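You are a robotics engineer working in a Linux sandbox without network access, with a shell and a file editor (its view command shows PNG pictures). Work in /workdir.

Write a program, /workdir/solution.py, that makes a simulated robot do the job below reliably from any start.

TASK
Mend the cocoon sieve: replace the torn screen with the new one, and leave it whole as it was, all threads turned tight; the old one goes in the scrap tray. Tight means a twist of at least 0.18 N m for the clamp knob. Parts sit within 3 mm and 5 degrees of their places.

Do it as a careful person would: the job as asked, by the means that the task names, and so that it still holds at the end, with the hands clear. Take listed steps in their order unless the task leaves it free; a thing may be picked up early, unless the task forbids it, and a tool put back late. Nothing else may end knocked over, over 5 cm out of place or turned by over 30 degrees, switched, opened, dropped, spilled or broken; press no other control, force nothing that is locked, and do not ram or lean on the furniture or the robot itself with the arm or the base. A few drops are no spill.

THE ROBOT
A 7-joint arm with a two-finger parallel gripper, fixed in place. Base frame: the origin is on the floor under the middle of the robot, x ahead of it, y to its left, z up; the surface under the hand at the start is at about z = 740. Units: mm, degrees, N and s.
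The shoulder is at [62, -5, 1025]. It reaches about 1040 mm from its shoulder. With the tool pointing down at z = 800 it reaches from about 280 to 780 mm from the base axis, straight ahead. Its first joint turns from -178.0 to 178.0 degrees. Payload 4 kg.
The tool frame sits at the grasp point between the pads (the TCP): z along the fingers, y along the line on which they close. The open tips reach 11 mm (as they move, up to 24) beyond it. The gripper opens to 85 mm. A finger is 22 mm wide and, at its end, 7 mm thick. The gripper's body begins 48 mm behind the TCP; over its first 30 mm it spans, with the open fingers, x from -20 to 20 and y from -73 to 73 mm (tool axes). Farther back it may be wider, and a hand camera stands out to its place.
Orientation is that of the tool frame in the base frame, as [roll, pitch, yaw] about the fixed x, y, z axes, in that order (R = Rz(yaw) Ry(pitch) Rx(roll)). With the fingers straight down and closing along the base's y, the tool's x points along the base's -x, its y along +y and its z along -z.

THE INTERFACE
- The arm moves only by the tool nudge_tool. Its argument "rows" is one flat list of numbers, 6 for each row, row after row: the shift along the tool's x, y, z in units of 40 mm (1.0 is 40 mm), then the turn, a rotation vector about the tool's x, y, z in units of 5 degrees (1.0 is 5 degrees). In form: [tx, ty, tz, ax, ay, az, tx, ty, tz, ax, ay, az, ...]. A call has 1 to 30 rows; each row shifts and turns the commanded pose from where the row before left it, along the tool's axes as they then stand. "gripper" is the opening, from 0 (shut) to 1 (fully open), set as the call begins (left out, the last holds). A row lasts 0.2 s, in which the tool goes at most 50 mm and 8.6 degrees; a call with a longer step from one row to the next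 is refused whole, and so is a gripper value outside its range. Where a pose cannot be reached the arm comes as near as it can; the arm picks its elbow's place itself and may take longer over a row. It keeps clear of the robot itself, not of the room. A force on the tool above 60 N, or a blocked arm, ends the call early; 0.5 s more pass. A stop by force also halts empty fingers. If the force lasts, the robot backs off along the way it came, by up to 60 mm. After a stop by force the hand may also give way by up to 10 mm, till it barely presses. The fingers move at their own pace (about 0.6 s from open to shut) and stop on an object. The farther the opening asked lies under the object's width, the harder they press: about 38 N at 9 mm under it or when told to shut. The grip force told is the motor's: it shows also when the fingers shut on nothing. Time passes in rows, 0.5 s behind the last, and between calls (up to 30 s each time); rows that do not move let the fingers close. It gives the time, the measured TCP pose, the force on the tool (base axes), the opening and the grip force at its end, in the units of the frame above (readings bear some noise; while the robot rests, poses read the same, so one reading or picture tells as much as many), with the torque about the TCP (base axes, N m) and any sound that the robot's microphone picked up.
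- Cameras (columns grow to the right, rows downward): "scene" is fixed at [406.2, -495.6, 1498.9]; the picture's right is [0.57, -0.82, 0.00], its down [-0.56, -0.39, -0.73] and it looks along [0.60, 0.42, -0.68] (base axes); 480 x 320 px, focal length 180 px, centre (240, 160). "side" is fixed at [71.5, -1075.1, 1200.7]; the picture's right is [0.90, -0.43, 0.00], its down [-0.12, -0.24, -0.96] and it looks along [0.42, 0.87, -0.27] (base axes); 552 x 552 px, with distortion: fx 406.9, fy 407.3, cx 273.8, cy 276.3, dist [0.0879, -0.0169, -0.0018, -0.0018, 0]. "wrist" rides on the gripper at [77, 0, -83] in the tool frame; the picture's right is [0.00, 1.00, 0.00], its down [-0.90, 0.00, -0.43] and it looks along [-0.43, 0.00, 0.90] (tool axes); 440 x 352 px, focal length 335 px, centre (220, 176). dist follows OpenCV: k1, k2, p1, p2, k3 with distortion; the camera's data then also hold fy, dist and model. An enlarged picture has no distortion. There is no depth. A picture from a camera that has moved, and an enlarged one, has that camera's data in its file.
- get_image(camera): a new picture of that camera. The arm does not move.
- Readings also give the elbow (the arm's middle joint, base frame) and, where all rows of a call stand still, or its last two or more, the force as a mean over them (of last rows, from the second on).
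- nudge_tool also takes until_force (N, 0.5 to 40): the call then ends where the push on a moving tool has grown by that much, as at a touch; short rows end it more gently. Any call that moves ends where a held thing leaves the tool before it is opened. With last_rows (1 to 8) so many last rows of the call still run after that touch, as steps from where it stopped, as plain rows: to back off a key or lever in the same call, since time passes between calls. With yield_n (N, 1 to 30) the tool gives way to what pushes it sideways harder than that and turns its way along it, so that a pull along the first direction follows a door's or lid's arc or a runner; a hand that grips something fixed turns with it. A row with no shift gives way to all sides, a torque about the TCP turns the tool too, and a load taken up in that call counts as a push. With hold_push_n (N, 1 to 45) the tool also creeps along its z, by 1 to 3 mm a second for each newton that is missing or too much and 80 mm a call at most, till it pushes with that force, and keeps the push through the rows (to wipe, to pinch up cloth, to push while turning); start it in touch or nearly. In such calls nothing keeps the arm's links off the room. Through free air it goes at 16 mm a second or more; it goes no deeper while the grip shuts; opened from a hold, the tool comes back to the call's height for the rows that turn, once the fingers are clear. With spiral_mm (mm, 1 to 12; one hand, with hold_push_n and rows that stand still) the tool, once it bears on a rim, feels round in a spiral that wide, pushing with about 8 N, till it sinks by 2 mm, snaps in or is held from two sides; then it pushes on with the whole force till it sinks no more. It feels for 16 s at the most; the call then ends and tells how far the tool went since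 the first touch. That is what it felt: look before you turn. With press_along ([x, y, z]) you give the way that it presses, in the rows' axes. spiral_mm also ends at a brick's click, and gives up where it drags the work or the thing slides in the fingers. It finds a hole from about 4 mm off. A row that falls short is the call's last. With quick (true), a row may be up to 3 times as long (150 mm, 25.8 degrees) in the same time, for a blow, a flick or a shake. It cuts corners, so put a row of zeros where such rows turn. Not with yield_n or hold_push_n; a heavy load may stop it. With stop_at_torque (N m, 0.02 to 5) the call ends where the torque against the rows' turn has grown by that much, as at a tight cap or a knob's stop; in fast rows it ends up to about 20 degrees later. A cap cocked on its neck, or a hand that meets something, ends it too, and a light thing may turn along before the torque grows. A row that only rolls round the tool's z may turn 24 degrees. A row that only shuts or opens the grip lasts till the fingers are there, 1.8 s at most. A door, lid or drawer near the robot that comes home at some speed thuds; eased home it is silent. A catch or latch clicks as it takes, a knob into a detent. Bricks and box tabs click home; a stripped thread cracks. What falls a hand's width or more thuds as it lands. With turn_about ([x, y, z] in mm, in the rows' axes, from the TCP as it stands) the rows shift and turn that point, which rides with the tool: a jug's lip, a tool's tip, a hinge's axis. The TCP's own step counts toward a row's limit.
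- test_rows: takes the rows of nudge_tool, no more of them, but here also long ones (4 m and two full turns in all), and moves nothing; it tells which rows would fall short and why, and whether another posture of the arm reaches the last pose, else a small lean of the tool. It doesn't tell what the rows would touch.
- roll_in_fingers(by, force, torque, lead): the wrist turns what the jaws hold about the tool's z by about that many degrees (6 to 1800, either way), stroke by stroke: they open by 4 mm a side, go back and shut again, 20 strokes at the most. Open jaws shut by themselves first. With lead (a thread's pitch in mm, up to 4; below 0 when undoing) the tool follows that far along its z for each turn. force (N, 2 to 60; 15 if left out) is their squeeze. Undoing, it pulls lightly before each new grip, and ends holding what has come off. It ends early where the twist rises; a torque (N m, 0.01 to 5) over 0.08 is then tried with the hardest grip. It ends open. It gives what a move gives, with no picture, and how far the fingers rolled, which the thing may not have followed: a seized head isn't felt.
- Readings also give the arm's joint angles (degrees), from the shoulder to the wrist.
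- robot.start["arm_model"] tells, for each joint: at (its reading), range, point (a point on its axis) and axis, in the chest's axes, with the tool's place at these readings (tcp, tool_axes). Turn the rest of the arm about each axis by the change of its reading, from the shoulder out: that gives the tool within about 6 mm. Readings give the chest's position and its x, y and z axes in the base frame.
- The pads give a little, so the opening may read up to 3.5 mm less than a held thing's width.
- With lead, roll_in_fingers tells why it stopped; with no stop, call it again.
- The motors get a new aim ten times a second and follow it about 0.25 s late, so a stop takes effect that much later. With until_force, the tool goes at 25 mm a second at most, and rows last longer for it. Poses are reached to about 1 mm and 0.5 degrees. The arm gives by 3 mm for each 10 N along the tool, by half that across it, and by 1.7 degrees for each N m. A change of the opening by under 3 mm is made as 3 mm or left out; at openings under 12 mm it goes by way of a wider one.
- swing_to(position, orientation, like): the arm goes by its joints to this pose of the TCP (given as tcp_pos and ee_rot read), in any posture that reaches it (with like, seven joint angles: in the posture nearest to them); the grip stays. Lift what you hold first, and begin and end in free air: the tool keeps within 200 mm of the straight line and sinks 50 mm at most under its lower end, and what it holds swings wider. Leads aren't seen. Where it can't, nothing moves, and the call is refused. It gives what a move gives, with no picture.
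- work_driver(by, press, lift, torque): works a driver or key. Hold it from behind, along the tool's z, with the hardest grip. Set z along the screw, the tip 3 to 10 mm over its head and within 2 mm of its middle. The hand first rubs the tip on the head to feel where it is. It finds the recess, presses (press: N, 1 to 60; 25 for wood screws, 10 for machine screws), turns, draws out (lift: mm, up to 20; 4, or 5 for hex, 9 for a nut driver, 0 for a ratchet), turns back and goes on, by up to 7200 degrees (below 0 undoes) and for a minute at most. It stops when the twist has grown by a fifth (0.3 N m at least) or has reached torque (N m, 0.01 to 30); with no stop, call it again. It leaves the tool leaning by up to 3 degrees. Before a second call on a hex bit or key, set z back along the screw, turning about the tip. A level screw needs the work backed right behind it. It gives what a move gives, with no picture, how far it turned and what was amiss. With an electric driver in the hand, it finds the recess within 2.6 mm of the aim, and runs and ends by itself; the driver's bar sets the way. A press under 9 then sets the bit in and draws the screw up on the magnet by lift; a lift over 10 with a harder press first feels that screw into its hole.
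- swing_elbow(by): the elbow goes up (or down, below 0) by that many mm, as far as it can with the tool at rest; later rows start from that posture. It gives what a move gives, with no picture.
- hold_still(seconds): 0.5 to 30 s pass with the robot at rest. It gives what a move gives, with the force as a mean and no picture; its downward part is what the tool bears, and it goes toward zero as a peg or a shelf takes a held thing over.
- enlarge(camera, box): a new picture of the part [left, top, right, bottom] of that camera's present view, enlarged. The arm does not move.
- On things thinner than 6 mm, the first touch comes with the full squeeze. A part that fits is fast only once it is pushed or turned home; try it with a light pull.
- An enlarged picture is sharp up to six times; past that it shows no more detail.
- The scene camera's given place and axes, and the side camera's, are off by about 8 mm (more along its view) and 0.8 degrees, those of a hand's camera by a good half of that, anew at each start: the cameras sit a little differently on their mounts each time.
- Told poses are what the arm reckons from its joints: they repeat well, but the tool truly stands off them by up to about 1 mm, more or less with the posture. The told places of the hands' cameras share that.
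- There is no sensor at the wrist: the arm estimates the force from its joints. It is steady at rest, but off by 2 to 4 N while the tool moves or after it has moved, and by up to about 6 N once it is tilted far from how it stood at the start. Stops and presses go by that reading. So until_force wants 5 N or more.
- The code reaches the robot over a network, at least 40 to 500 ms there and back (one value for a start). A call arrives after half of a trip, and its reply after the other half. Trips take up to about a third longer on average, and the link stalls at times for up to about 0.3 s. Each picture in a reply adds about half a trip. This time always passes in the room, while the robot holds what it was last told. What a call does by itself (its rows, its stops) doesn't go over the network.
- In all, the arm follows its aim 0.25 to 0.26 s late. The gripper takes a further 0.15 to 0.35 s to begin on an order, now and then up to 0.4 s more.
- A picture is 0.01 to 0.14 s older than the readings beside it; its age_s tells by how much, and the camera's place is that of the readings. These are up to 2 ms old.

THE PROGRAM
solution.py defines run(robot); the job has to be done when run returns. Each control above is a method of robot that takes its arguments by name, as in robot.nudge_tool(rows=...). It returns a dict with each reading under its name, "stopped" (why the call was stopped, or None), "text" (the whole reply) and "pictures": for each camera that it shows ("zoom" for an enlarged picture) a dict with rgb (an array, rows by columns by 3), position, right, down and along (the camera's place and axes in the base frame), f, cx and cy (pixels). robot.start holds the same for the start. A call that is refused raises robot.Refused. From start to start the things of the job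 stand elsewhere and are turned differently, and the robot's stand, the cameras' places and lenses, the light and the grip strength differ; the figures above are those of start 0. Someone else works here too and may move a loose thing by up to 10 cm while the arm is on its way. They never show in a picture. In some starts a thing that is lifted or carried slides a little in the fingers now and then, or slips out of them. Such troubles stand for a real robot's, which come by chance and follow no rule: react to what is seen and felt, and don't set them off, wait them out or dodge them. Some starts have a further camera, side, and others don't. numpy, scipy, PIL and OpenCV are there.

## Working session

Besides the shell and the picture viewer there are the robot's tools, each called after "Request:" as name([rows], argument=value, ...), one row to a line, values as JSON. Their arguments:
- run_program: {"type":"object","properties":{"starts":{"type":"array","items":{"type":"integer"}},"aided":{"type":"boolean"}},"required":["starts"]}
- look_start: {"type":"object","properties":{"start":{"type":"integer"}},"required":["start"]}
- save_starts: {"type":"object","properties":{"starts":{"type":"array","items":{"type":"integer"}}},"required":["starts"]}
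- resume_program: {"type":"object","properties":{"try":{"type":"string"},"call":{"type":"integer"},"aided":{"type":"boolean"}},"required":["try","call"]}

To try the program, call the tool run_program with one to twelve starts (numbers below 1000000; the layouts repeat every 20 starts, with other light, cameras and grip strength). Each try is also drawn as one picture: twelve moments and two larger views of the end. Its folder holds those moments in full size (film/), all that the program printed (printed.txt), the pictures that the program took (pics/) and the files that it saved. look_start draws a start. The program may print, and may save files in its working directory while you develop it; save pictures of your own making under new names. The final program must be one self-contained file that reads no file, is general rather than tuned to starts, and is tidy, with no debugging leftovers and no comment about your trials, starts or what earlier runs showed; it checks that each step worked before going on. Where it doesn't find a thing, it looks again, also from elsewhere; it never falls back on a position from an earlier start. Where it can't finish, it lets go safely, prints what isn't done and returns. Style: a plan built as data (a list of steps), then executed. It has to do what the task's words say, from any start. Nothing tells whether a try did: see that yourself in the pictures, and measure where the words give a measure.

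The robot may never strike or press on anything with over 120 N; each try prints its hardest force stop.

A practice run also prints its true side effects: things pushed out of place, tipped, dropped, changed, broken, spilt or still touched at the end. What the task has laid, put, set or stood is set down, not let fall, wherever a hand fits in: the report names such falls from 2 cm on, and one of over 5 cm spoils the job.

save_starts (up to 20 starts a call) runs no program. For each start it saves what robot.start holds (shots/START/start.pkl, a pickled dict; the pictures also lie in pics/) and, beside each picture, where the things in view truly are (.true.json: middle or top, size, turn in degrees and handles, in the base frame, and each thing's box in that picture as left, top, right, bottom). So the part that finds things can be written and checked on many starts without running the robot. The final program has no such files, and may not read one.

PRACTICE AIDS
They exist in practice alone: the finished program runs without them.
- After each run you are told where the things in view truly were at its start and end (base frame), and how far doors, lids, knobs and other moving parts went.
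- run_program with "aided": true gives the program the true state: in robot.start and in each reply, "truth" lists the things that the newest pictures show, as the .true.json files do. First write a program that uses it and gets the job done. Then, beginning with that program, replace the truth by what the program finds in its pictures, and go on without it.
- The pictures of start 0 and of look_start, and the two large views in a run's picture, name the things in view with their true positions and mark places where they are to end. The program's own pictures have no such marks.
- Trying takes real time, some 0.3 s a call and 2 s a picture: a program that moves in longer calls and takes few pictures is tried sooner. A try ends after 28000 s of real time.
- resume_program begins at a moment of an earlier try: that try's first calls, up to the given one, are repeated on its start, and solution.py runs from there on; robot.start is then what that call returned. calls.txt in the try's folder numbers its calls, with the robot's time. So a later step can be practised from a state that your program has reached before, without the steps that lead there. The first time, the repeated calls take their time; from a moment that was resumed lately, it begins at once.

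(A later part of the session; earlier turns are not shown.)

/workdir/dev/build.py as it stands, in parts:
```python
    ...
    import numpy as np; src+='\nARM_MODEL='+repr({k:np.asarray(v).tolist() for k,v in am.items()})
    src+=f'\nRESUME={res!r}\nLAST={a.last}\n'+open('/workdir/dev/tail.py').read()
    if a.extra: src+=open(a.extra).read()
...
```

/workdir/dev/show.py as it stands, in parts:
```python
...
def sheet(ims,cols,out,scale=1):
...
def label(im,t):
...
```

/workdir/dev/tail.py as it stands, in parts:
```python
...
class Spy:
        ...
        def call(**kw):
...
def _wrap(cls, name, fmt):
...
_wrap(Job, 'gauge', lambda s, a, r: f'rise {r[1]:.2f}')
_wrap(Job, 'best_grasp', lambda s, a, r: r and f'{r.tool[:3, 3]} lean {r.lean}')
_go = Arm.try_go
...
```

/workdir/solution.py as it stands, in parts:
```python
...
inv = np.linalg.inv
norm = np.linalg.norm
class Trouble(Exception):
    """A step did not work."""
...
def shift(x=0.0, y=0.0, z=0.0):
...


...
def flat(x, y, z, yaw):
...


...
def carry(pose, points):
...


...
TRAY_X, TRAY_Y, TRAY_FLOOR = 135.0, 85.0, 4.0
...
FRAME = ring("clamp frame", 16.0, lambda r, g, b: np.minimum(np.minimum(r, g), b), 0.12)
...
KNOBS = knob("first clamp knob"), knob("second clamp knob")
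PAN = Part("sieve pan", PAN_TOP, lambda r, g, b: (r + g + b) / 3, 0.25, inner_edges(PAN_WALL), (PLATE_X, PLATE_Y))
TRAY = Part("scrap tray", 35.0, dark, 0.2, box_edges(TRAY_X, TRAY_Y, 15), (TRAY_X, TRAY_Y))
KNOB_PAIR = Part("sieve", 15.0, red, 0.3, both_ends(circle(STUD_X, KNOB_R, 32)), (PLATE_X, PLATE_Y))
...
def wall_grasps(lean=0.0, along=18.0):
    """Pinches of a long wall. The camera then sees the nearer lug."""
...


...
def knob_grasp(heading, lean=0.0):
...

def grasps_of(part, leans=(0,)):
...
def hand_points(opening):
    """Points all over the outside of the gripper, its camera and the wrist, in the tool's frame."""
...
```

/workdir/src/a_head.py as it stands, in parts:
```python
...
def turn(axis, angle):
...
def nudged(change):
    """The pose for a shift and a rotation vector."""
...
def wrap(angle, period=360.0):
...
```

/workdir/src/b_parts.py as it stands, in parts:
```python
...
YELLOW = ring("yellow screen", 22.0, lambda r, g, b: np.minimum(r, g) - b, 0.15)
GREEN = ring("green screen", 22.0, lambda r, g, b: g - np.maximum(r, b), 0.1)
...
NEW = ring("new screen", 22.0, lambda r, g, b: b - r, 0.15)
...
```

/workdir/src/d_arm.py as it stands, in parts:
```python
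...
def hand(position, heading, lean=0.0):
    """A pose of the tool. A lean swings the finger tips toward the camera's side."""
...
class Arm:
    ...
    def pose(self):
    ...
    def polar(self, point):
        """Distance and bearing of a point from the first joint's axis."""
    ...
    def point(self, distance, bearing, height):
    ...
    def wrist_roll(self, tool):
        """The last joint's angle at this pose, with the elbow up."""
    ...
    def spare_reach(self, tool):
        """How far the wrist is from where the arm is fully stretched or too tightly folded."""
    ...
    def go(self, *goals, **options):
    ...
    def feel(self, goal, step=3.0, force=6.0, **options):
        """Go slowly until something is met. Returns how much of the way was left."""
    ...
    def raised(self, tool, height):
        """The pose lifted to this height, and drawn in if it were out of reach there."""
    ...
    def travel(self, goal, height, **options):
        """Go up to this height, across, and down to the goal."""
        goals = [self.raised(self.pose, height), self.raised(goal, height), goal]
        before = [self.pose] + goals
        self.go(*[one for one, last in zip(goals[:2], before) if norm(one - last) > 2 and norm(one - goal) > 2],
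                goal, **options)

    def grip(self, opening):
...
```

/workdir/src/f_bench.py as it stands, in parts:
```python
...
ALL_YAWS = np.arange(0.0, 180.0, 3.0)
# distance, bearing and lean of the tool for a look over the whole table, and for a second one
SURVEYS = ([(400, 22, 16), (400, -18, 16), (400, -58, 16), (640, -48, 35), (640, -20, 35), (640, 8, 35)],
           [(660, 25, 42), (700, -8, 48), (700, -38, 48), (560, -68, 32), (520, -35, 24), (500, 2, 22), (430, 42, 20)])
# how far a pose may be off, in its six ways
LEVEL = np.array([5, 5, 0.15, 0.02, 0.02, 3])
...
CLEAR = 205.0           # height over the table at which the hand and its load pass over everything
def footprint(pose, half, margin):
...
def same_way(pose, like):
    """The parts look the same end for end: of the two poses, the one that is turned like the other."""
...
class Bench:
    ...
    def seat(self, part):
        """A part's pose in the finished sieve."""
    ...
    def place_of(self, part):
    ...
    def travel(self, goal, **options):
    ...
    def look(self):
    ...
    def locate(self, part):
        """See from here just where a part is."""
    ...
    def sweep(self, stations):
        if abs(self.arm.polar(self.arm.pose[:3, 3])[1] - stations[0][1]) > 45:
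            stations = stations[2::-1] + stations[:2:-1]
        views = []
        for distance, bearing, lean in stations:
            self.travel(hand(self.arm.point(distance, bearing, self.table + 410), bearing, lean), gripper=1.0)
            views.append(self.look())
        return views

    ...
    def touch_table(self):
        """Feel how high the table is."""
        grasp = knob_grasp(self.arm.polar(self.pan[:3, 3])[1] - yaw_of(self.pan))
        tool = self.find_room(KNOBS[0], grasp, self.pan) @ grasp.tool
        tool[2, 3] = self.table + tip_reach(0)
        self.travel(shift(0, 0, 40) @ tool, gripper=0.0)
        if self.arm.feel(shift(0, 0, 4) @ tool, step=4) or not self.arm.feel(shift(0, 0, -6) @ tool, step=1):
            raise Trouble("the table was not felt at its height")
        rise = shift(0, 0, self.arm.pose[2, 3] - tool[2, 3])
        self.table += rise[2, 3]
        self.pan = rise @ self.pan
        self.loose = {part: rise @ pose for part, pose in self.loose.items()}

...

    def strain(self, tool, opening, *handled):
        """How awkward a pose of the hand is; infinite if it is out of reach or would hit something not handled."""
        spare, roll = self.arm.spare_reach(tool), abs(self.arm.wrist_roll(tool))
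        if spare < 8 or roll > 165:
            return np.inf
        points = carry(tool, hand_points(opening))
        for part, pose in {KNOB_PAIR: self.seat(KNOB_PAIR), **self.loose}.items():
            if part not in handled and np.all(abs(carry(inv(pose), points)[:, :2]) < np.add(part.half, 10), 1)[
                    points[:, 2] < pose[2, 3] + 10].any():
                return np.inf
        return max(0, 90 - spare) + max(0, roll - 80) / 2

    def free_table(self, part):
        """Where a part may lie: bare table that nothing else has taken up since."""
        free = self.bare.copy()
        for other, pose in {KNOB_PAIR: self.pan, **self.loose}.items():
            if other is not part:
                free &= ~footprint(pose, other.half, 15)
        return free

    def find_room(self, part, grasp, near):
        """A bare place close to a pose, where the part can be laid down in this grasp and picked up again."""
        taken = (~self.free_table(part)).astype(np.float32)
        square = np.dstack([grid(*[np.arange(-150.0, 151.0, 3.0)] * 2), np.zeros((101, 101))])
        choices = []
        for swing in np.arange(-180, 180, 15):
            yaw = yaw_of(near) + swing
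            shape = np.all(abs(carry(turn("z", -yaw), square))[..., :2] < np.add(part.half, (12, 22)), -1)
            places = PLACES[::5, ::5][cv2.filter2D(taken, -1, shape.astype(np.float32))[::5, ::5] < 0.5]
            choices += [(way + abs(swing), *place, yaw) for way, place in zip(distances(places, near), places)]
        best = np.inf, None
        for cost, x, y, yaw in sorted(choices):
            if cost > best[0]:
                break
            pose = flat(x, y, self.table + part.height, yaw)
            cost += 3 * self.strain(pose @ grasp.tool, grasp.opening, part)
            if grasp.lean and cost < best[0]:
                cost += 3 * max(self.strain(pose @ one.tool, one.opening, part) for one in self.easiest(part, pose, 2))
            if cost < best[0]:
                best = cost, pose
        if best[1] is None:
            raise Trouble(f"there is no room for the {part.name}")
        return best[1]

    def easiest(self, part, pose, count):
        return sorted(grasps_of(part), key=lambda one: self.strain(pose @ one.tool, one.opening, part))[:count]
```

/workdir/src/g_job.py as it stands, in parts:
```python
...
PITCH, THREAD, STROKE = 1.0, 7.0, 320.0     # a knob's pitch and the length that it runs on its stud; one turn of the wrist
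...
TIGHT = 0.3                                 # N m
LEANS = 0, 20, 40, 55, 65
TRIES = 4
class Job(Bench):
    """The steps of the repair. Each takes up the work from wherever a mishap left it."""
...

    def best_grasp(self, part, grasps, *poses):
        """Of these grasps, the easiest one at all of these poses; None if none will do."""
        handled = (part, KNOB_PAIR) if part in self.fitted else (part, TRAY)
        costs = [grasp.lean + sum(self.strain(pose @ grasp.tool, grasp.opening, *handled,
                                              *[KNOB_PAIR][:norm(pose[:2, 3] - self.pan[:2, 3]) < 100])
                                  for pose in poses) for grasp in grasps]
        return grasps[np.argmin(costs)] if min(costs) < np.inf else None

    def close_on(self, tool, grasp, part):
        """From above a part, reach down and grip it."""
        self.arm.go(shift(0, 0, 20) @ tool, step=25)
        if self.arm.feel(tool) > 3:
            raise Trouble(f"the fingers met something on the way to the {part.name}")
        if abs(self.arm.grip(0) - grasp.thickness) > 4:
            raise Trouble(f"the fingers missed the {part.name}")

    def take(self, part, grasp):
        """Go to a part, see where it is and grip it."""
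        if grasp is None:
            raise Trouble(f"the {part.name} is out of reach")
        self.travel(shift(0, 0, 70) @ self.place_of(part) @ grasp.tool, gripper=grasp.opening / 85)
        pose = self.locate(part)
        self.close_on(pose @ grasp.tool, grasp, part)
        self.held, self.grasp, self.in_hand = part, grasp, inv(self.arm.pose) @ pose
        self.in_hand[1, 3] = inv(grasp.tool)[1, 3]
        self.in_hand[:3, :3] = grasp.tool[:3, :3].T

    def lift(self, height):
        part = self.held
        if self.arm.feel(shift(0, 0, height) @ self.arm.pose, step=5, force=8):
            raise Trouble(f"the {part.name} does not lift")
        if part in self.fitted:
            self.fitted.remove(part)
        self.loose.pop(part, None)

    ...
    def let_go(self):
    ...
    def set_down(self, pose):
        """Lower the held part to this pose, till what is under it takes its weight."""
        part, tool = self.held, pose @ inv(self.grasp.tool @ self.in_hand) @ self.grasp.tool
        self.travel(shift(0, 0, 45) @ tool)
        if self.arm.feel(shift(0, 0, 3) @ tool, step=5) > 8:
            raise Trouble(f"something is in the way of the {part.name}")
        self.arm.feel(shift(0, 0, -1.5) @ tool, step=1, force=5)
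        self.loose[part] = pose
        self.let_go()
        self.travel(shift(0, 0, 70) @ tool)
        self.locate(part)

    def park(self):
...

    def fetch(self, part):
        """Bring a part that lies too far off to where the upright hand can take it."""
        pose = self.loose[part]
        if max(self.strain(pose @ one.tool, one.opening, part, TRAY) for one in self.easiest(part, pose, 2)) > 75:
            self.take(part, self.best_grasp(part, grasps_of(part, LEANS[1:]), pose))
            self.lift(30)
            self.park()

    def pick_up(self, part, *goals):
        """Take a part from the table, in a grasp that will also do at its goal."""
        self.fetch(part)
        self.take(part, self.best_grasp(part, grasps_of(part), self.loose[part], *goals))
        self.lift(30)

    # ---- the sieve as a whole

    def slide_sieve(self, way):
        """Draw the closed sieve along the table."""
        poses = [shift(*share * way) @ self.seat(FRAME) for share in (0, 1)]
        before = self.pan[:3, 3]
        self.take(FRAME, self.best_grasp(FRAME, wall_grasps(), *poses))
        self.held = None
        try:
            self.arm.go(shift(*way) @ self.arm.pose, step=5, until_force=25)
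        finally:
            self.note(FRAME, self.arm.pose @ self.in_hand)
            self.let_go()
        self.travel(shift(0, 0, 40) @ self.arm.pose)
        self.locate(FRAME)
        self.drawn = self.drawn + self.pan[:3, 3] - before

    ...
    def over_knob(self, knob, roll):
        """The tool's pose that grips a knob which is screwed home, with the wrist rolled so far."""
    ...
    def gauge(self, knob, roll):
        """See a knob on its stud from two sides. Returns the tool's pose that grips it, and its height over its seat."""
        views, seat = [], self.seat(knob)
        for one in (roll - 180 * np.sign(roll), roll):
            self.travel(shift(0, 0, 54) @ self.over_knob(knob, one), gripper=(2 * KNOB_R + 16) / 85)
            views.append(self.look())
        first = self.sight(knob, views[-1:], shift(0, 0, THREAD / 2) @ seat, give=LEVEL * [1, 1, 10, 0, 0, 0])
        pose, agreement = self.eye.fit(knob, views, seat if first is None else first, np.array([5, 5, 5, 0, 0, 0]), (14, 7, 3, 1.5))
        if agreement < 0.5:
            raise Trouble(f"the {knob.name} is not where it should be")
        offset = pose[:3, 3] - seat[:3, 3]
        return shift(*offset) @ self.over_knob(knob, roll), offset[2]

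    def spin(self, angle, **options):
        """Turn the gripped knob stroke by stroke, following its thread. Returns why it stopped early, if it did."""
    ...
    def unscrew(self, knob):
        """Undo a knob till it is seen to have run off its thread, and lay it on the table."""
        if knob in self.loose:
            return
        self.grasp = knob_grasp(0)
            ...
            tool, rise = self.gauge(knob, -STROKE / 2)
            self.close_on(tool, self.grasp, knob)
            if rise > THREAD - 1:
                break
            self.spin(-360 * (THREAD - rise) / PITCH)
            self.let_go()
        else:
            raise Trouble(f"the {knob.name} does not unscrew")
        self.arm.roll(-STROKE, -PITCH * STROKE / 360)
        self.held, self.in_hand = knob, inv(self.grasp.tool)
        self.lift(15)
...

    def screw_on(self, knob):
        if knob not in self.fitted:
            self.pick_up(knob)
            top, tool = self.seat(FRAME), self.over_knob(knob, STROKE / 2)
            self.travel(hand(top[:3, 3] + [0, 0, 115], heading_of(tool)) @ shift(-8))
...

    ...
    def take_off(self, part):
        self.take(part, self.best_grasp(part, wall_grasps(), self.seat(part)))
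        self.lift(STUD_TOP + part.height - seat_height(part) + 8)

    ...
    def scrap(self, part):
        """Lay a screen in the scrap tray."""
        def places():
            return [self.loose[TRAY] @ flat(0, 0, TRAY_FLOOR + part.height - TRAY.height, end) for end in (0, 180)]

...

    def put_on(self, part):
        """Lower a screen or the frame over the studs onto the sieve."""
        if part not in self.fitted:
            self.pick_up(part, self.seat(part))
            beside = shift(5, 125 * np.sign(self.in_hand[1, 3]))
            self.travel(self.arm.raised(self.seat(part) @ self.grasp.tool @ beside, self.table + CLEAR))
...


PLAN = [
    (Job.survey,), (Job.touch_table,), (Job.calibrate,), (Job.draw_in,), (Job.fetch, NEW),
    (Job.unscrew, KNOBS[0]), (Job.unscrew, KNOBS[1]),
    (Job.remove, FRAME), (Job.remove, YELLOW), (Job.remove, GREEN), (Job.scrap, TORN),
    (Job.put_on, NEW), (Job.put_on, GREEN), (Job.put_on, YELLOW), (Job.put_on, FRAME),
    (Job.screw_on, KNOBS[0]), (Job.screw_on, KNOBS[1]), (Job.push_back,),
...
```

```bash
cd /workdir; python3 - <<'E'
import re
def sub(path,a,b):
    s=open(path).read(); assert a in s,(path,a); open(path,'w').write(s.replace(a,b))
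def between(path,a,b,new):
    s=open(path).read(); i=s.index(a); j=s.index(b,i) if b else len(s); open(path,'w').write(s[:i]+new+s[j:])
B='src/f_bench.py';J='src/g_job.py'
between(B,"    def strain(","    def free_table",'''    def things(self):
        return {KNOB_PAIR: self.seat(KNOB_PAIR), **self.loose}

    def strain(self, pose, grasp):
        """How awkward a grasp is with the part at this pose; infinite if the hand cannot reach it or would hit something."""
        tool = pose @ grasp.tool
        spare, roll = self.arm.spare_reach(tool), abs(self.arm.wrist_roll(tool))
        if spare < 15:
            return np.inf
        points = carry(tool, np.vstack([np.zeros(3), hand_points(grasp.opening)]))
        for thing, place in self.things().items():
            local = carry(inv(place), points)
            over = np.all(abs(local[:, :2]) < np.add(thing.half, 10), 1)
            if not over[0] and np.any(over & (local[:, 2] < 10)):
                return np.inf
        return max(0, 90 - spare) + max(0, roll - 80) / 2 + 4 * max(0, roll - 150) + grasp.lean

    def best_grasp(self, grasps, *poses):
        """The grasp that is easiest at all of these poses, or None, and its strain."""
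        strains = [sum(self.strain(pose, grasp) for pose in poses) for grasp in grasps]
        return grasps[np.argmin(strains)] if min(strains) < np.inf else None, min(strains)

''')
between(B,"    def free_table","    def find_room",'''    def taken(self, things):
        return np.any([footprint(pose, thing.half, 15) for thing, pose in things.items()], 0)

''')
sub(B,"taken = (~self.free_table(part)).astype(np.float32)","taken = (~self.bare | self.taken(self.things())).astype(np.float32)")
between(B,"            cost += 3 * self.strain(pose @ grasp.tool","            if cost < best[0]:\n                best = cost",'''            cost += 3 * self.strain(pose, grasp)
            if grasp.lean and cost < best[0]:
                cost += 3 * self.best_grasp(grasps_of(part), pose, self.seat(part))[1]
''')
between(B,"    def easiest",None,"\n")
sub(B,"""        if self.arm.feel(shift(0, 0, 4) @ tool, step=4) or not self.arm.feel(shift(0, 0, -6) @ tool, step=1):
            raise Trouble("the table was not felt at its height")""","""        if not self.arm.feel(shift(0, 0, 4) @ tool, step=4) and not self.arm.feel(shift(0, 0, -25) @ tool, step=1):
            raise Trouble("the table was not felt")""")
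sub('src/d_arm.py','''        goals = [self.raised(self.pose, height), self.raised(goal, height), goal]
''','''        if norm(goal[:2, 3] - self.pose[:2, 3]) < 8 and norm(goal[:3, :3] - self.pose[:3, :3]) < 0.1:
            height = 0
        goals = [self.raised(self.pose, height), self.raised(goal, height), goal]
''')
sub('src/d_arm.py','''        if norm(goal[:2, 3] - self.pose[:2, 3]) < 8 and norm(goal[:3, :3] - self.pose[:3, :3]) < 0.1:
            height = 0
        goals = [self.raised(self.pose, height), self.raised(goal, height), goal]
        before = [self.pose] + goals
        self.go(*[one for one, last in zip(goals[:2], before) if norm(one - last) > 2 and norm(one - goal) > 2],
                goal, **options)''','''        up, over = self.raised(self.pose, height), self.raised(goal, height)
        straight = norm(up - over) < 8 and norm(up[:3, :3] - over[:3, :3]) < 0.1
        needed = [] if straight else [one for one, end in ((up, self.pose), (over, goal)) if norm(one - end) > 3]
        self.go(*needed, goal, **options)''')
between(J,"    def best_grasp","    def close_on","")
between(J,"        self.close_on(pose @ grasp.tool, grasp, part)","    def lift",'''        tool = pose @ grasp.tool
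        self.close_on(tool, grasp, part)
        self.held, self.grasp = part, grasp
        self.in_hand = shift(*carry(inv(self.arm.pose), tool[:3, 3]) * [1, 0, 1]) @ inv(grasp.tool)

''')
sub(J,"""        pose = self.locate(part)
        tool = pose @ grasp.tool""","""        tool = self.locate(part) @ grasp.tool""")
sub(J,"pose @ inv(self.grasp.tool @ self.in_hand) @ self.grasp.tool","pose @ inv(self.in_hand)")
between(J,"    def fetch","    # ---- the sieve as",'''    def pick_up(self, part, leans, *goals):
        """Take a part from the table, in a grasp that will also do at its goal."""
        self.take(part, self.best_grasp(grasps_of(part, leans), self.loose[part], *goals)[0])
        self.lift(30)

    def fetch(self, part):
        """Move a part to where the upright hand can take it, unless it lies so already."""
        if self.best_grasp(grasps_of(part), self.loose[part], self.seat(part))[0] is None:
            self.pick_up(part, LEANS)
            self.park()

''')
sub(J,"self.take(FRAME, self.best_grasp(FRAME, wall_grasps(), *poses))","self.take(FRAME, self.best_grasp(wall_grasps(), self.seat(FRAME))[0])")
sub(J,"""        poses = [shift(*share * way) @ self.seat(FRAME) for share in (0, 1)]
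        before""","""        if np.any([footprint(shift(*share * way) @ self.pan, PAN.half, -10) & self.taken(self.loose)
                   for share in np.linspace(0.25, 1, 4)]):
            raise Trouble("something lies in the sieve's way")
        before""")
sub(J,"""    def slide_sieve(self, way):""","""    def slide_sieve(self, way):""")
sub(J,"self.take(part, self.best_grasp(part, wall_grasps(), self.seat(part)))","self.take(part, self.best_grasp(wall_grasps(), self.seat(part))[0])")
between(J,"            self.close_on(tool, self.grasp, knob)\n            if rise","        self.held, self.in_hand = knob",'''            self.close_on(tool, self.grasp, knob)
            free = rise > THREAD - 1
            self.spin(-360 * max(THREAD + 0.7 * free - rise, 0.5) / PITCH)
            if free:
                break
            self.let_go()
        else:
            raise Trouble(f"the {knob.name} does not unscrew")
''')
sub(J,"""            self.pick_up(knob)
""","""            self.fetch(knob)
            self.pick_up(knob, UPRIGHT)
""")
sub(J,"""            self.pick_up(part, self.seat(part))
""","""            self.fetch(part)
            self.pick_up(part, UPRIGHT, self.seat(part))
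""")
sub(J,"LEANS = 0, 20, 40, 55, 65","UPRIGHT, LEANS = (0,), (0, 20, 40, 55, 65)")
between(J,"        def places():","    def put_on",'''        def place(end=0):
            return self.loose[TRAY] @ flat(0, 0, TRAY_FLOOR + part.height - TRAY.height, end)

        if part in self.fitted:
            self.take_off(part)
            if min(self.strain(place(end), self.grasp) for end in (0, 180)) == np.inf:
                self.park()
        if not self.held:
            if np.all(abs(carry(inv(place()), self.loose[part][:3, 3])[:2]) < 30):
                return
            self.pick_up(part, LEANS, same_way(place(), self.loose[part]))
        end = min((0, 180), key=lambda end: self.strain(place(end), self.grasp))
        self.travel(shift(0, 0, CLEAR - 35) @ place(end) @ self.grasp.tool @ shift(60))
        self.locate(TRAY)
        self.set_down(place(end))

''')
sub('dev/tail.py',"r and f'{r.tool[:3, 3]} lean {r.lean}')","'')")
sub('dev/tail.py',"_wrap(Job, 'best_grasp', lambda s, a, r: '')\n","")
E
cat > dev/x2.py <<'E'
def after(job,i):
    step,*args=PLAN[i]
    if step.__name__=='screw_on':
        knob=args[0]
        tool,rise=job.gauge(knob,STROKE/2)
        job.close_on(tool,knob_grasp(0),knob)
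        job.spin(360*(rise-1.3),stop_at_torque=0.2)
        job.let_go()
        tool,rise=job.gauge(knob,STROKE/2)
        job.close_on(tool,knob_grasp(0),knob)
        if rise>0.7:
            job.spin(360*(rise-0.65),stop_at_torque=0.2); job.arm.grip(40); job.arm.roll(-360*(rise-0.65)); job.arm.grip(0)
        if knob is KNOBS[0]:
            for k in range(2):
                st=job.arm.roll(300,0.8,per_row=5,stop_at_torque=0.15)
                if st: break
                job.arm.grip(40); job.arm.roll(-300); job.arm.grip(0)
            job.arm.call('hold_still',seconds=0.5); job.look()
            for k in range(6):
                job.arm.roll(3,0)
                if abs(job.arm.reading['moment'][2])>0.5: break
            job.look()
        else:
            job.arm.call('roll_in_fingers',by=500,torque=0.3,lead=1.0,force=20); job.look()
            job.arm.call('roll_in_fingers',by=60,torque=0.3,lead=1.0,force=20); job.look()
        job.let_go()
        job.gauge(knob,STROKE/2)
E
python3 dev/build.py --extra dev/x2.py; python3 -m pyflakes solution.py 2>/dev/null | head; sed -n '/def scrap/,$p' src/g_job.py | head -20
```

```text
    def scrap(self, part):
        """Lay a screen in the scrap tray."""
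        def place(end=0):
            return self.loose[TRAY] @ flat(0, 0, TRAY_FLOOR + part.height - TRAY.height, end)

        if part in self.fitted:
            self.take_off(part)
            if min(self.strain(place(end), self.grasp) for end in (0, 180)) == np.inf:
                self.park()
        if not self.held:
            if np.all(abs(carry(inv(place()), self.loose[part][:3, 3])[:2]) < 30):
                return
            self.pick_up(part, LEANS, same_way(place(), self.loose[part]))
        end = min((0, 180), key=lambda end: self.strain(place(end), self.grasp))
        self.travel(shift(0, 0, CLEAR - 35) @ place(end) @ self.grasp.tool @ shift(60))
        self.locate(TRAY)
        self.set_down(place(end))

    def put_on(self, part):
        """Lower a screen or the frame over the studs onto the sieve."""
```

```bash
cd /workdir/dev; cat > mock.py <<'E'
from pics import *
import pics
START=pickle.load(open('/workdir/shots/0/start.pkl','rb'))
class Mock:
    def __init__(s,run):
        s.start=dict(START);s.T=turn('xyz',START['ee_rot']);s.T[:3,3]=START['tcp_pos'];s.w=85.;s.rows=0;s.q7=136.8;s.min_spare=1e9
        s.files=sorted(glob.glob(f'/workdir/runs/{run}/pics/*_wrist.png'))[1:];s.k=0
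    def nudge_tool(s,rows,gripper=None,**kw):
        for r in np.reshape(rows,(-1,6)):
            c=r*[40,40,40,5,5,5]; assert norm(c[:3])<=50 and (norm(c[3:])<=8.6 or (norm(c[3:5])==0 and abs(c[5])<=24)),c
            a=s.arm.wrist_roll(s.T); s.T=s.T@nudged(c); s.q7+=wrap(s.arm.wrist_roll(s.T)-a); s.rows+=1
            sp=s.arm.spare_reach(s.T); s.min_spare=min(s.min_spare,sp); assert abs(s.q7)<185,s.q7
        if gripper is not None: s.w=gripper*85
        return dict(tcp_pos=s.T[:3,3].copy(),ee_rot=Rotation.from_matrix(s.T[:3,:3]).as_euler('xyz',degrees=True),width=s.w,stopped=None,**{'joint angles':[0]*6+[s.q7]})
    def get_image(s,camera):
        f=s.files[s.k];s.k+=1;d=json.load(open(f[:-4]+'.json'));d['rgb']=cv2.imread(f)[...,::-1];return dict(pictures=dict(wrist=d))
class J(Job):
    rise={}
    def locate(s,part): return s.place_of(part)
    def check_hold(s): pass
    def close_on(s,tool,grasp,part):
        s.arm.go(tool); s.arm.grip(grasp.thickness); s.ev.append(f'{part.name[:6]}:L{grasp.lean:.0f}{"g" if grasp.thickness==32 else ""},sp{s.arm.spare_reach(tool):.0f},r{s.arm.wrist_roll(tool):.0f}')
    def gauge(s,knob,roll):
        s.travel(shift(0,0,54)@s.over_knob(knob,roll));r=s.rise.get(knob,0);s.rise[knob]=7;return shift(0,0,r)@s.over_knob(knob,roll),r
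    def touch_table(s): pass
    def calibrate(s): pass
    def find_room(s,part,*a):
        t=time.time();p=Job.find_room(s,part,*a);s.placed.append((part,p));s.cpu=max(s.cpu,time.time()-t);return p
def one(run):
    m=Mock(run);j=J(m);m.arm=j.arm;j.ev=[];j.placed=[];j.rise={};j.cpu=0
    try:
        for step,*a in PLAN:
            getattr(j,step.__name__)(*a)
            if step.__name__=='draw_in': dr=norm(j.drawn);pan=j.pan
        r='ok'
    except Trouble as e: r=str(e)
    print(run,r,'drawn',round(dr),'rows',m.rows,'minspare',round(m.min_spare),'cpu',round(j.cpu,1),' '.join(e for e in j.ev if 'first' not in e and 'second' not in e))
    im=np.dstack([j.bare*90]*3).astype(np.uint8)
    for part,p in j.placed+[(PAN,pan),(TRAY,j.loose[TRAY])]:
        c=carry(p,[[x*part.half[0],y*part.half[1],0] for x,y in((1,1),(1,-1),(-1,-1),(-1,1))])
        col={NEW:(255,100,0),GREEN:(0,255,0),YELLOW:(0,255,255),FRAME:(255,255,255),PAN:(255,0,255),TRAY:(120,160,160)}.get(part,(0,0,255))
        cv2.polylines(im,[np.c_[(c[:,1]+900)/3,(c[:,0]-150)/3].astype(np.int32)],True,col,1)
    return label(im[::-1,::-1][40:,40:460].copy(),run)
if __name__=='__main__':
    runs=sys.argv[1:] or [r.split('/')[-1] for r in sorted(glob.glob('/workdir/runs/006*')+glob.glob('/workdir/runs/008_start[059]'))]
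    sheet([one(r) for r in runs],4,'/workdir/v.png')
E
time python3 mock.py
```

```text
Traceback (most recent call last):
  File "/workdir/dev/mock.py", line 46, in <module>
    sheet([one(r) for r in runs],4,'/workdir/v.png')
           ~~~^^^
  File "/workdir/dev/mock.py", line 33, in one
    getattr(j,step.__name__)(*a)
    ~~~~~~~~~~~~~~~~~~~~~~~~^^^^
  File "<string>", line 652, in survey
  File "<string>", line 644, in sweep
  File "<string>", line 614, in look
  File "/workdir/dev/mock.py", line 16, in get_image
    f=s.files[s.k];s.k+=1;d=json.load(open(f[:-4]+'.json'));d['rgb']=cv2.imread(f)[...,::-1];return dict(pictures=dict(wrist=d))
      ~~~~~~~^^^^^
IndexError: list index out of range

real	0m1.109s
user	0m0.957s
sys	0m0.181s
```

```bash
cd /workdir; ls runs/006_start1 runs/006_start1/pics | head -30; cat dev/tail_survey.py; ls runs/005_start3 runs/005_start3/pics | head
```

```text
runs/006_start1:
calls.txt
film
film.png
log.txt
pics
printed.txt
shots.pkl
solution.py

runs/006_start1/pics:
000_scene.json
000_scene.png
000_side.json
000_side.png
000_wrist.json
000_wrist.png
004_wrist.json
004_wrist.png
008_wrist.json
008_wrist.png
011_wrist.json
011_wrist.png
015_wrist.json
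015_wrist.png
019_wrist.json
019_wrist.png
import pickle
def run(robot):
    arm=Arm(robot); eye=Eye(); shots=[]; log=open('log.txt','w')
    def snap(tag):
        arm.call('hold_still',seconds=0.5)
        r=robot.get_image(camera='wrist')
        shots.append(dict(tag=tag,pic=r['pictures']['wrist'],width=arm.opening,truth=r.get('truth'),J=arm.reading['joint angles'],pose=arm.pose))
        print(tag,arm.reading['time'],arm.reading['joint angles'],file=log)
    P=[(470,18,25),(470,-22,25),(470,-62,25),(690,-38,42),(660,2,42)]
    if arm.polar(arm.pose[:3,3])[1]<-20: P=[P[2],P[1],P[0],P[4],P[3]]
    for r,b,lean in P:
        arm.go(hand(arm.point(r,b,1150),b,lean)); snap('survey')
    pickle.dump(shots,open('shots.pkl','wb')); log.close()
runs/005_start3:
calls.txt
film
film.png
pics
printed.txt
shots.pkl
solution.py

runs/005_start3/pics:
```

```bash
cd /workdir/dev; python3 - <<'E'
s=open('mock.py').read()
s=s.replace("    def touch_table(s): pass","""    def sweep(s,st):
        s.robot.k=0;s.arm.grip(85);return [s.look() for _ in range(min(6,len(s.robot.files)))]
    def touch_table(s): pass""")
open('mock.py','w').write(s)
E
time python3 mock.py
```

```text
Traceback (most recent call last):
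  File "/workdir/dev/mock.py", line 48, in <module>
    sheet([one(r) for r in runs],4,'/workdir/v.png')
           ~~~^^^
  File "/workdir/dev/mock.py", line 39, in one
    print(run,r,'drawn',round(dr),'rows',m.rows,'minspare',round(m.min_spare),'cpu',round(j.cpu,1),' '.join(e for e in j.ev if 'first' not in e and 'second' not in e))
                              ^^
UnboundLocalError: cannot access local variable 'dr' where it is not associated with a value

real	0m4.321s
user	0m4.400s
sys	0m0.148s
```

```bash
cd /workdir/dev; sed -i 's/j.cpu=0$/j.cpu=0;dr=0;pan=np.eye(4)/' mock.py; sed -i 's/for part,p in j.placed+\[(PAN,pan),(TRAY,j.loose\[TRAY\])\]:/for part,p in j.placed+[(PAN,pan),(TRAY,j.loose[TRAY])]:\n        if p is None: continue/' mock.py; time python3 mock.py
```

```text
006_start1 something lies in the sieve's way drawn 0 rows 1 minspare 183 cpu 0 
006_start10 there is no room for the green screen drawn 0 rows 908 minspare 36 cpu 0.8 new sc:L20,sp67,r-37 clamp :L0,sp125,r-19 yellow:L0,sp129,r-19 green :L0,sp134,r-19
006_start11 there is no room for the green screen drawn 120 rows 959 minspare 3 cpu 1.1 clamp :L0,sp16,r17 new sc:L65g,sp31,r26 clamp :L0,sp132,r16 yellow:L0,sp136,r16 green :L0,sp141,r16
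006_start12 not found: sieve drawn 0 rows 2 minspare 183 cpu 0 
006_start13 not found: sieve drawn 0 rows 2 minspare 183 cpu 0 
006_start14 there is no room for the green screen drawn 0 rows 915 minspare 31 cpu 0.7 new sc:L20,sp62,r-36 clamp :L0,sp149,r-3 yellow:L0,sp153,r-3 green :L0,sp158,r-3
006_start16 ok drawn 0 rows 1564 minspare 9 cpu 0.8 new sc:L20,sp29,r-52 clamp :L0,sp135,r-36 yellow:L0,sp139,r-36 green :L0,sp144,r-36 torn s:L0,sp148,r-36 new sc:L0,sp94,r123 green :L0,sp159,r-33 yellow:L0,sp211,r-70 clamp :L0,sp227,r-30
006_start18 ok drawn 0 rows 1556 minspare 84 cpu 0.4 new sc:L40g,sp139,r37 clamp :L0,sp212,r86 yellow:L0,sp212,r86 green :L0,sp212,r86 torn s:L0,sp212,r86 new sc:L0,sp147,r80 green :L0,sp185,r20 yellow:L0,sp164,r-72 clamp :L0,sp217,r41
006_start2 there is no room for the green screen drawn 0 rows 914 minspare 36 cpu 0.4 new sc:L55g,sp113,r26 clamp :L0,sp175,r39 yellow:L0,sp179,r39 green :L0,sp184,r39
006_start7 ok drawn 0 rows 1509 minspare 7 cpu 1.3 new sc:L40g,sp78,r20 clamp :L0,sp190,r-2 yellow:L0,sp194,r-2 green :L0,sp200,r-2 torn s:L0,sp205,r-2 new sc:L0,sp94,r98 green :L0,sp144,r-42 yellow:L0,sp178,r-10 clamp :L0,sp248,r21
008_start0 ok drawn 0 rows 1467 minspare 62 cpu 0.6 clamp :L0,sp170,r11 yellow:L0,sp170,r11 green :L0,sp170,r11 torn s:L0,sp170,r11 new sc:L0,sp99,r126 green :L0,sp278,r65 yellow:L0,sp282,r-3 clamp :L0,sp170,r48
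008_start5 ok drawn 0 rows 1494 minspare 51 cpu 0.6 new sc:L20g,sp83,r32 clamp :L0,sp268,r19 yellow:L0,sp268,r19 green :L0,sp268,r19 torn s:L0,sp268,r19 new sc:L0,sp160,r94 green :L0,sp224,r-39 yellow:L0,sp224,r-25 clamp :L0,sp244,r51
008_start9 ok drawn 0 rows 1507 minspare 62 cpu 1.1 new sc:L20g,sp98,r22 clamp :L0,sp224,r18 yellow:L0,sp224,r18 green :L0,sp224,r18 torn s:L0,sp224,r18 new sc:L0,sp170,r83 green :L0,sp259,r66 yellow:L0,sp236,r-15 clamp :L0,sp239,r54
real	2m2.330s
user	2m1.557s
sys	0m1.751s
```

View /workdir/v.png

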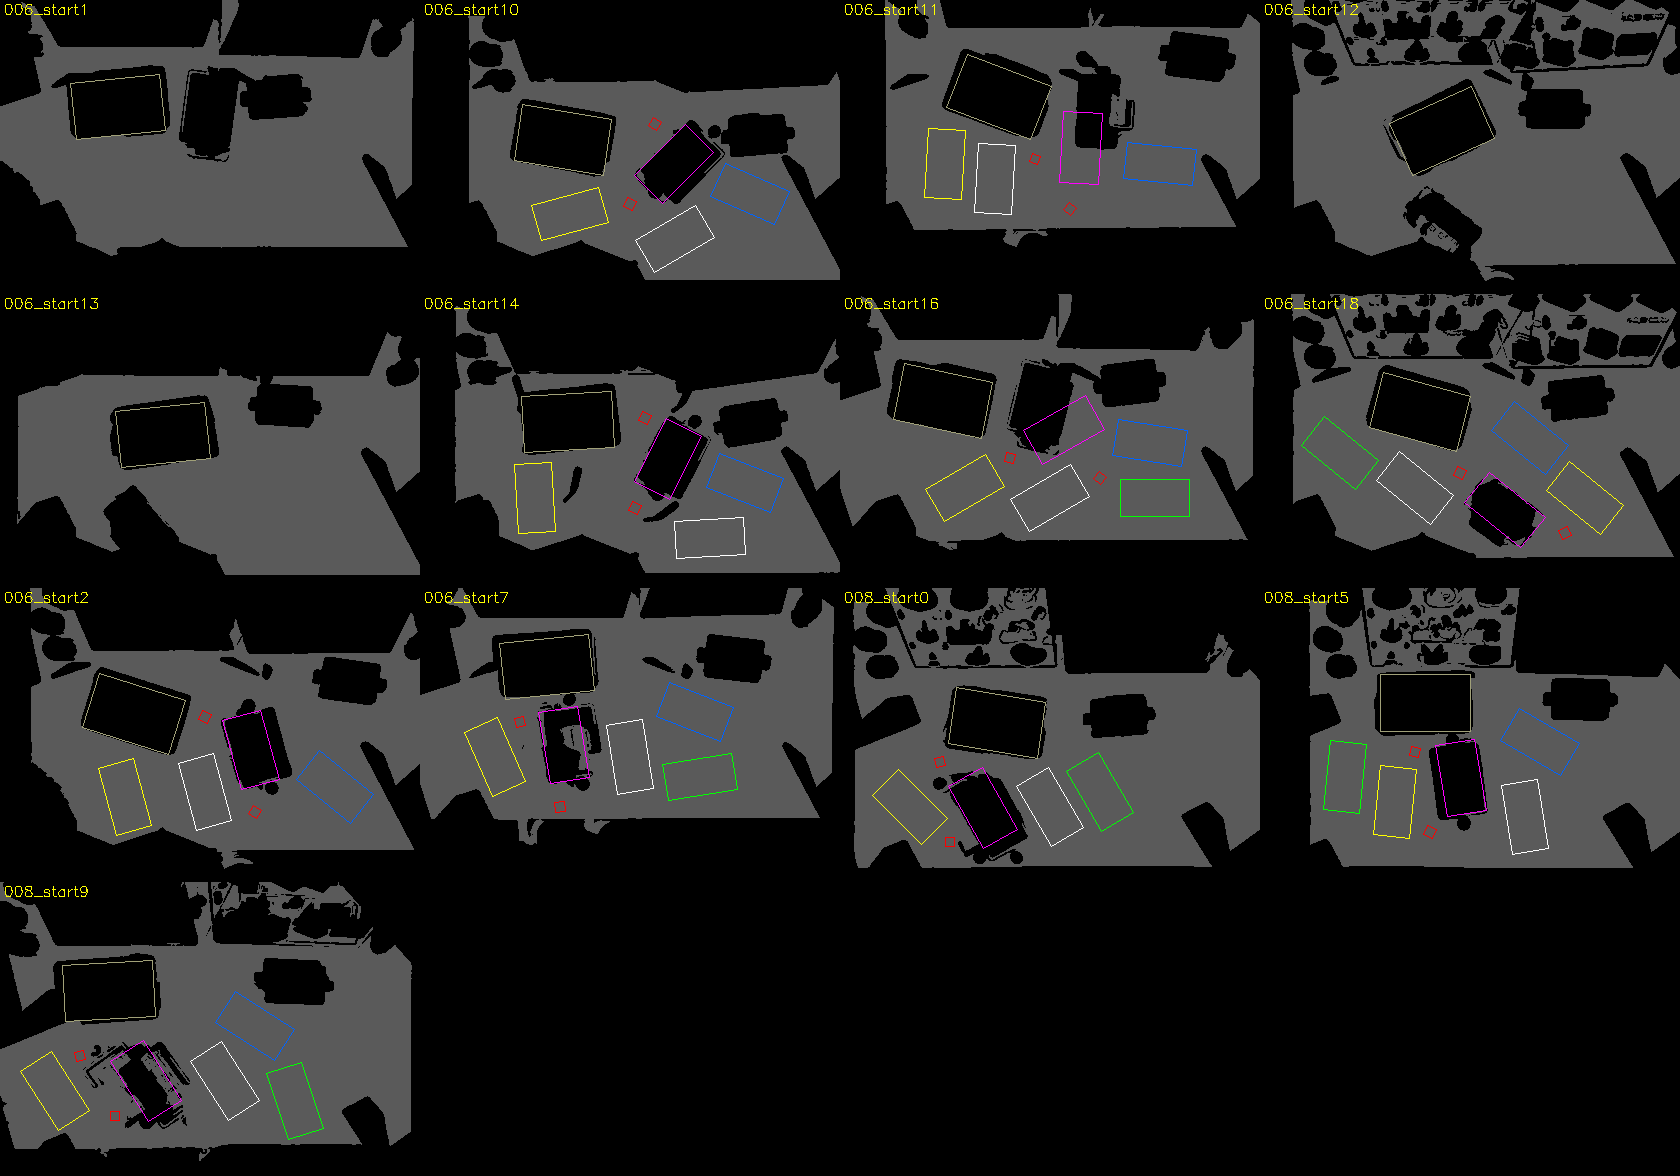

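```bash
cd /workdir; python3 - <<'E'
exec(open('dev/edit.py').read()) if False else None
open('dev/edit.py','w').write('''
def sub(path,a,b):
    s=open(path).read(); assert a in s,(path,a); open(path,'w').write(s.replace(a,b))
def between(path,a,b,new):
    s=open(path).read(); i=s.index(a); j=s.index(b,i) if b else len(s); open(path,'w').write(s[:i]+new+s[j:])
H,P,C,A,G,B,J=['/workdir/src/'+f+'.py' for f in 'a_head b_parts c_eye d_arm e_grasp f_bench g_job'.split()]
''')
exec(open('dev/edit.py').read())
between(B,"# distance, bearing and lean","# how far a pose",'''# distance, bearing, height and lean of the tool for a look over the whole table, and for a second one
SURVEYS = ([(430, bearing, 480, 17) for bearing in (36, 2, -32, -66)] + [(650, bearing, 410, 36) for bearing in (-50, -20, 10)],
           [(700, bearing, 380, 46) for bearing in (20, -10, -40)] + [(480, bearing, 330, 14) for bearing in (-62, -36, -10, 16, 42)])
''')
between(B,"        if abs(self.arm.polar(self.arm.pose[:3, 3])[1] - stations[0][1]) > 45:","            views.append(self.look())",'''        views = []
        for distance, bearing, height, lean in stations:
            self.travel(hand(self.arm.point(distance, bearing, self.table + height), bearing, lean), gripper=1.0)
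''')
E
python3 dev/build.py --last 1
```

```text
(no output)
```

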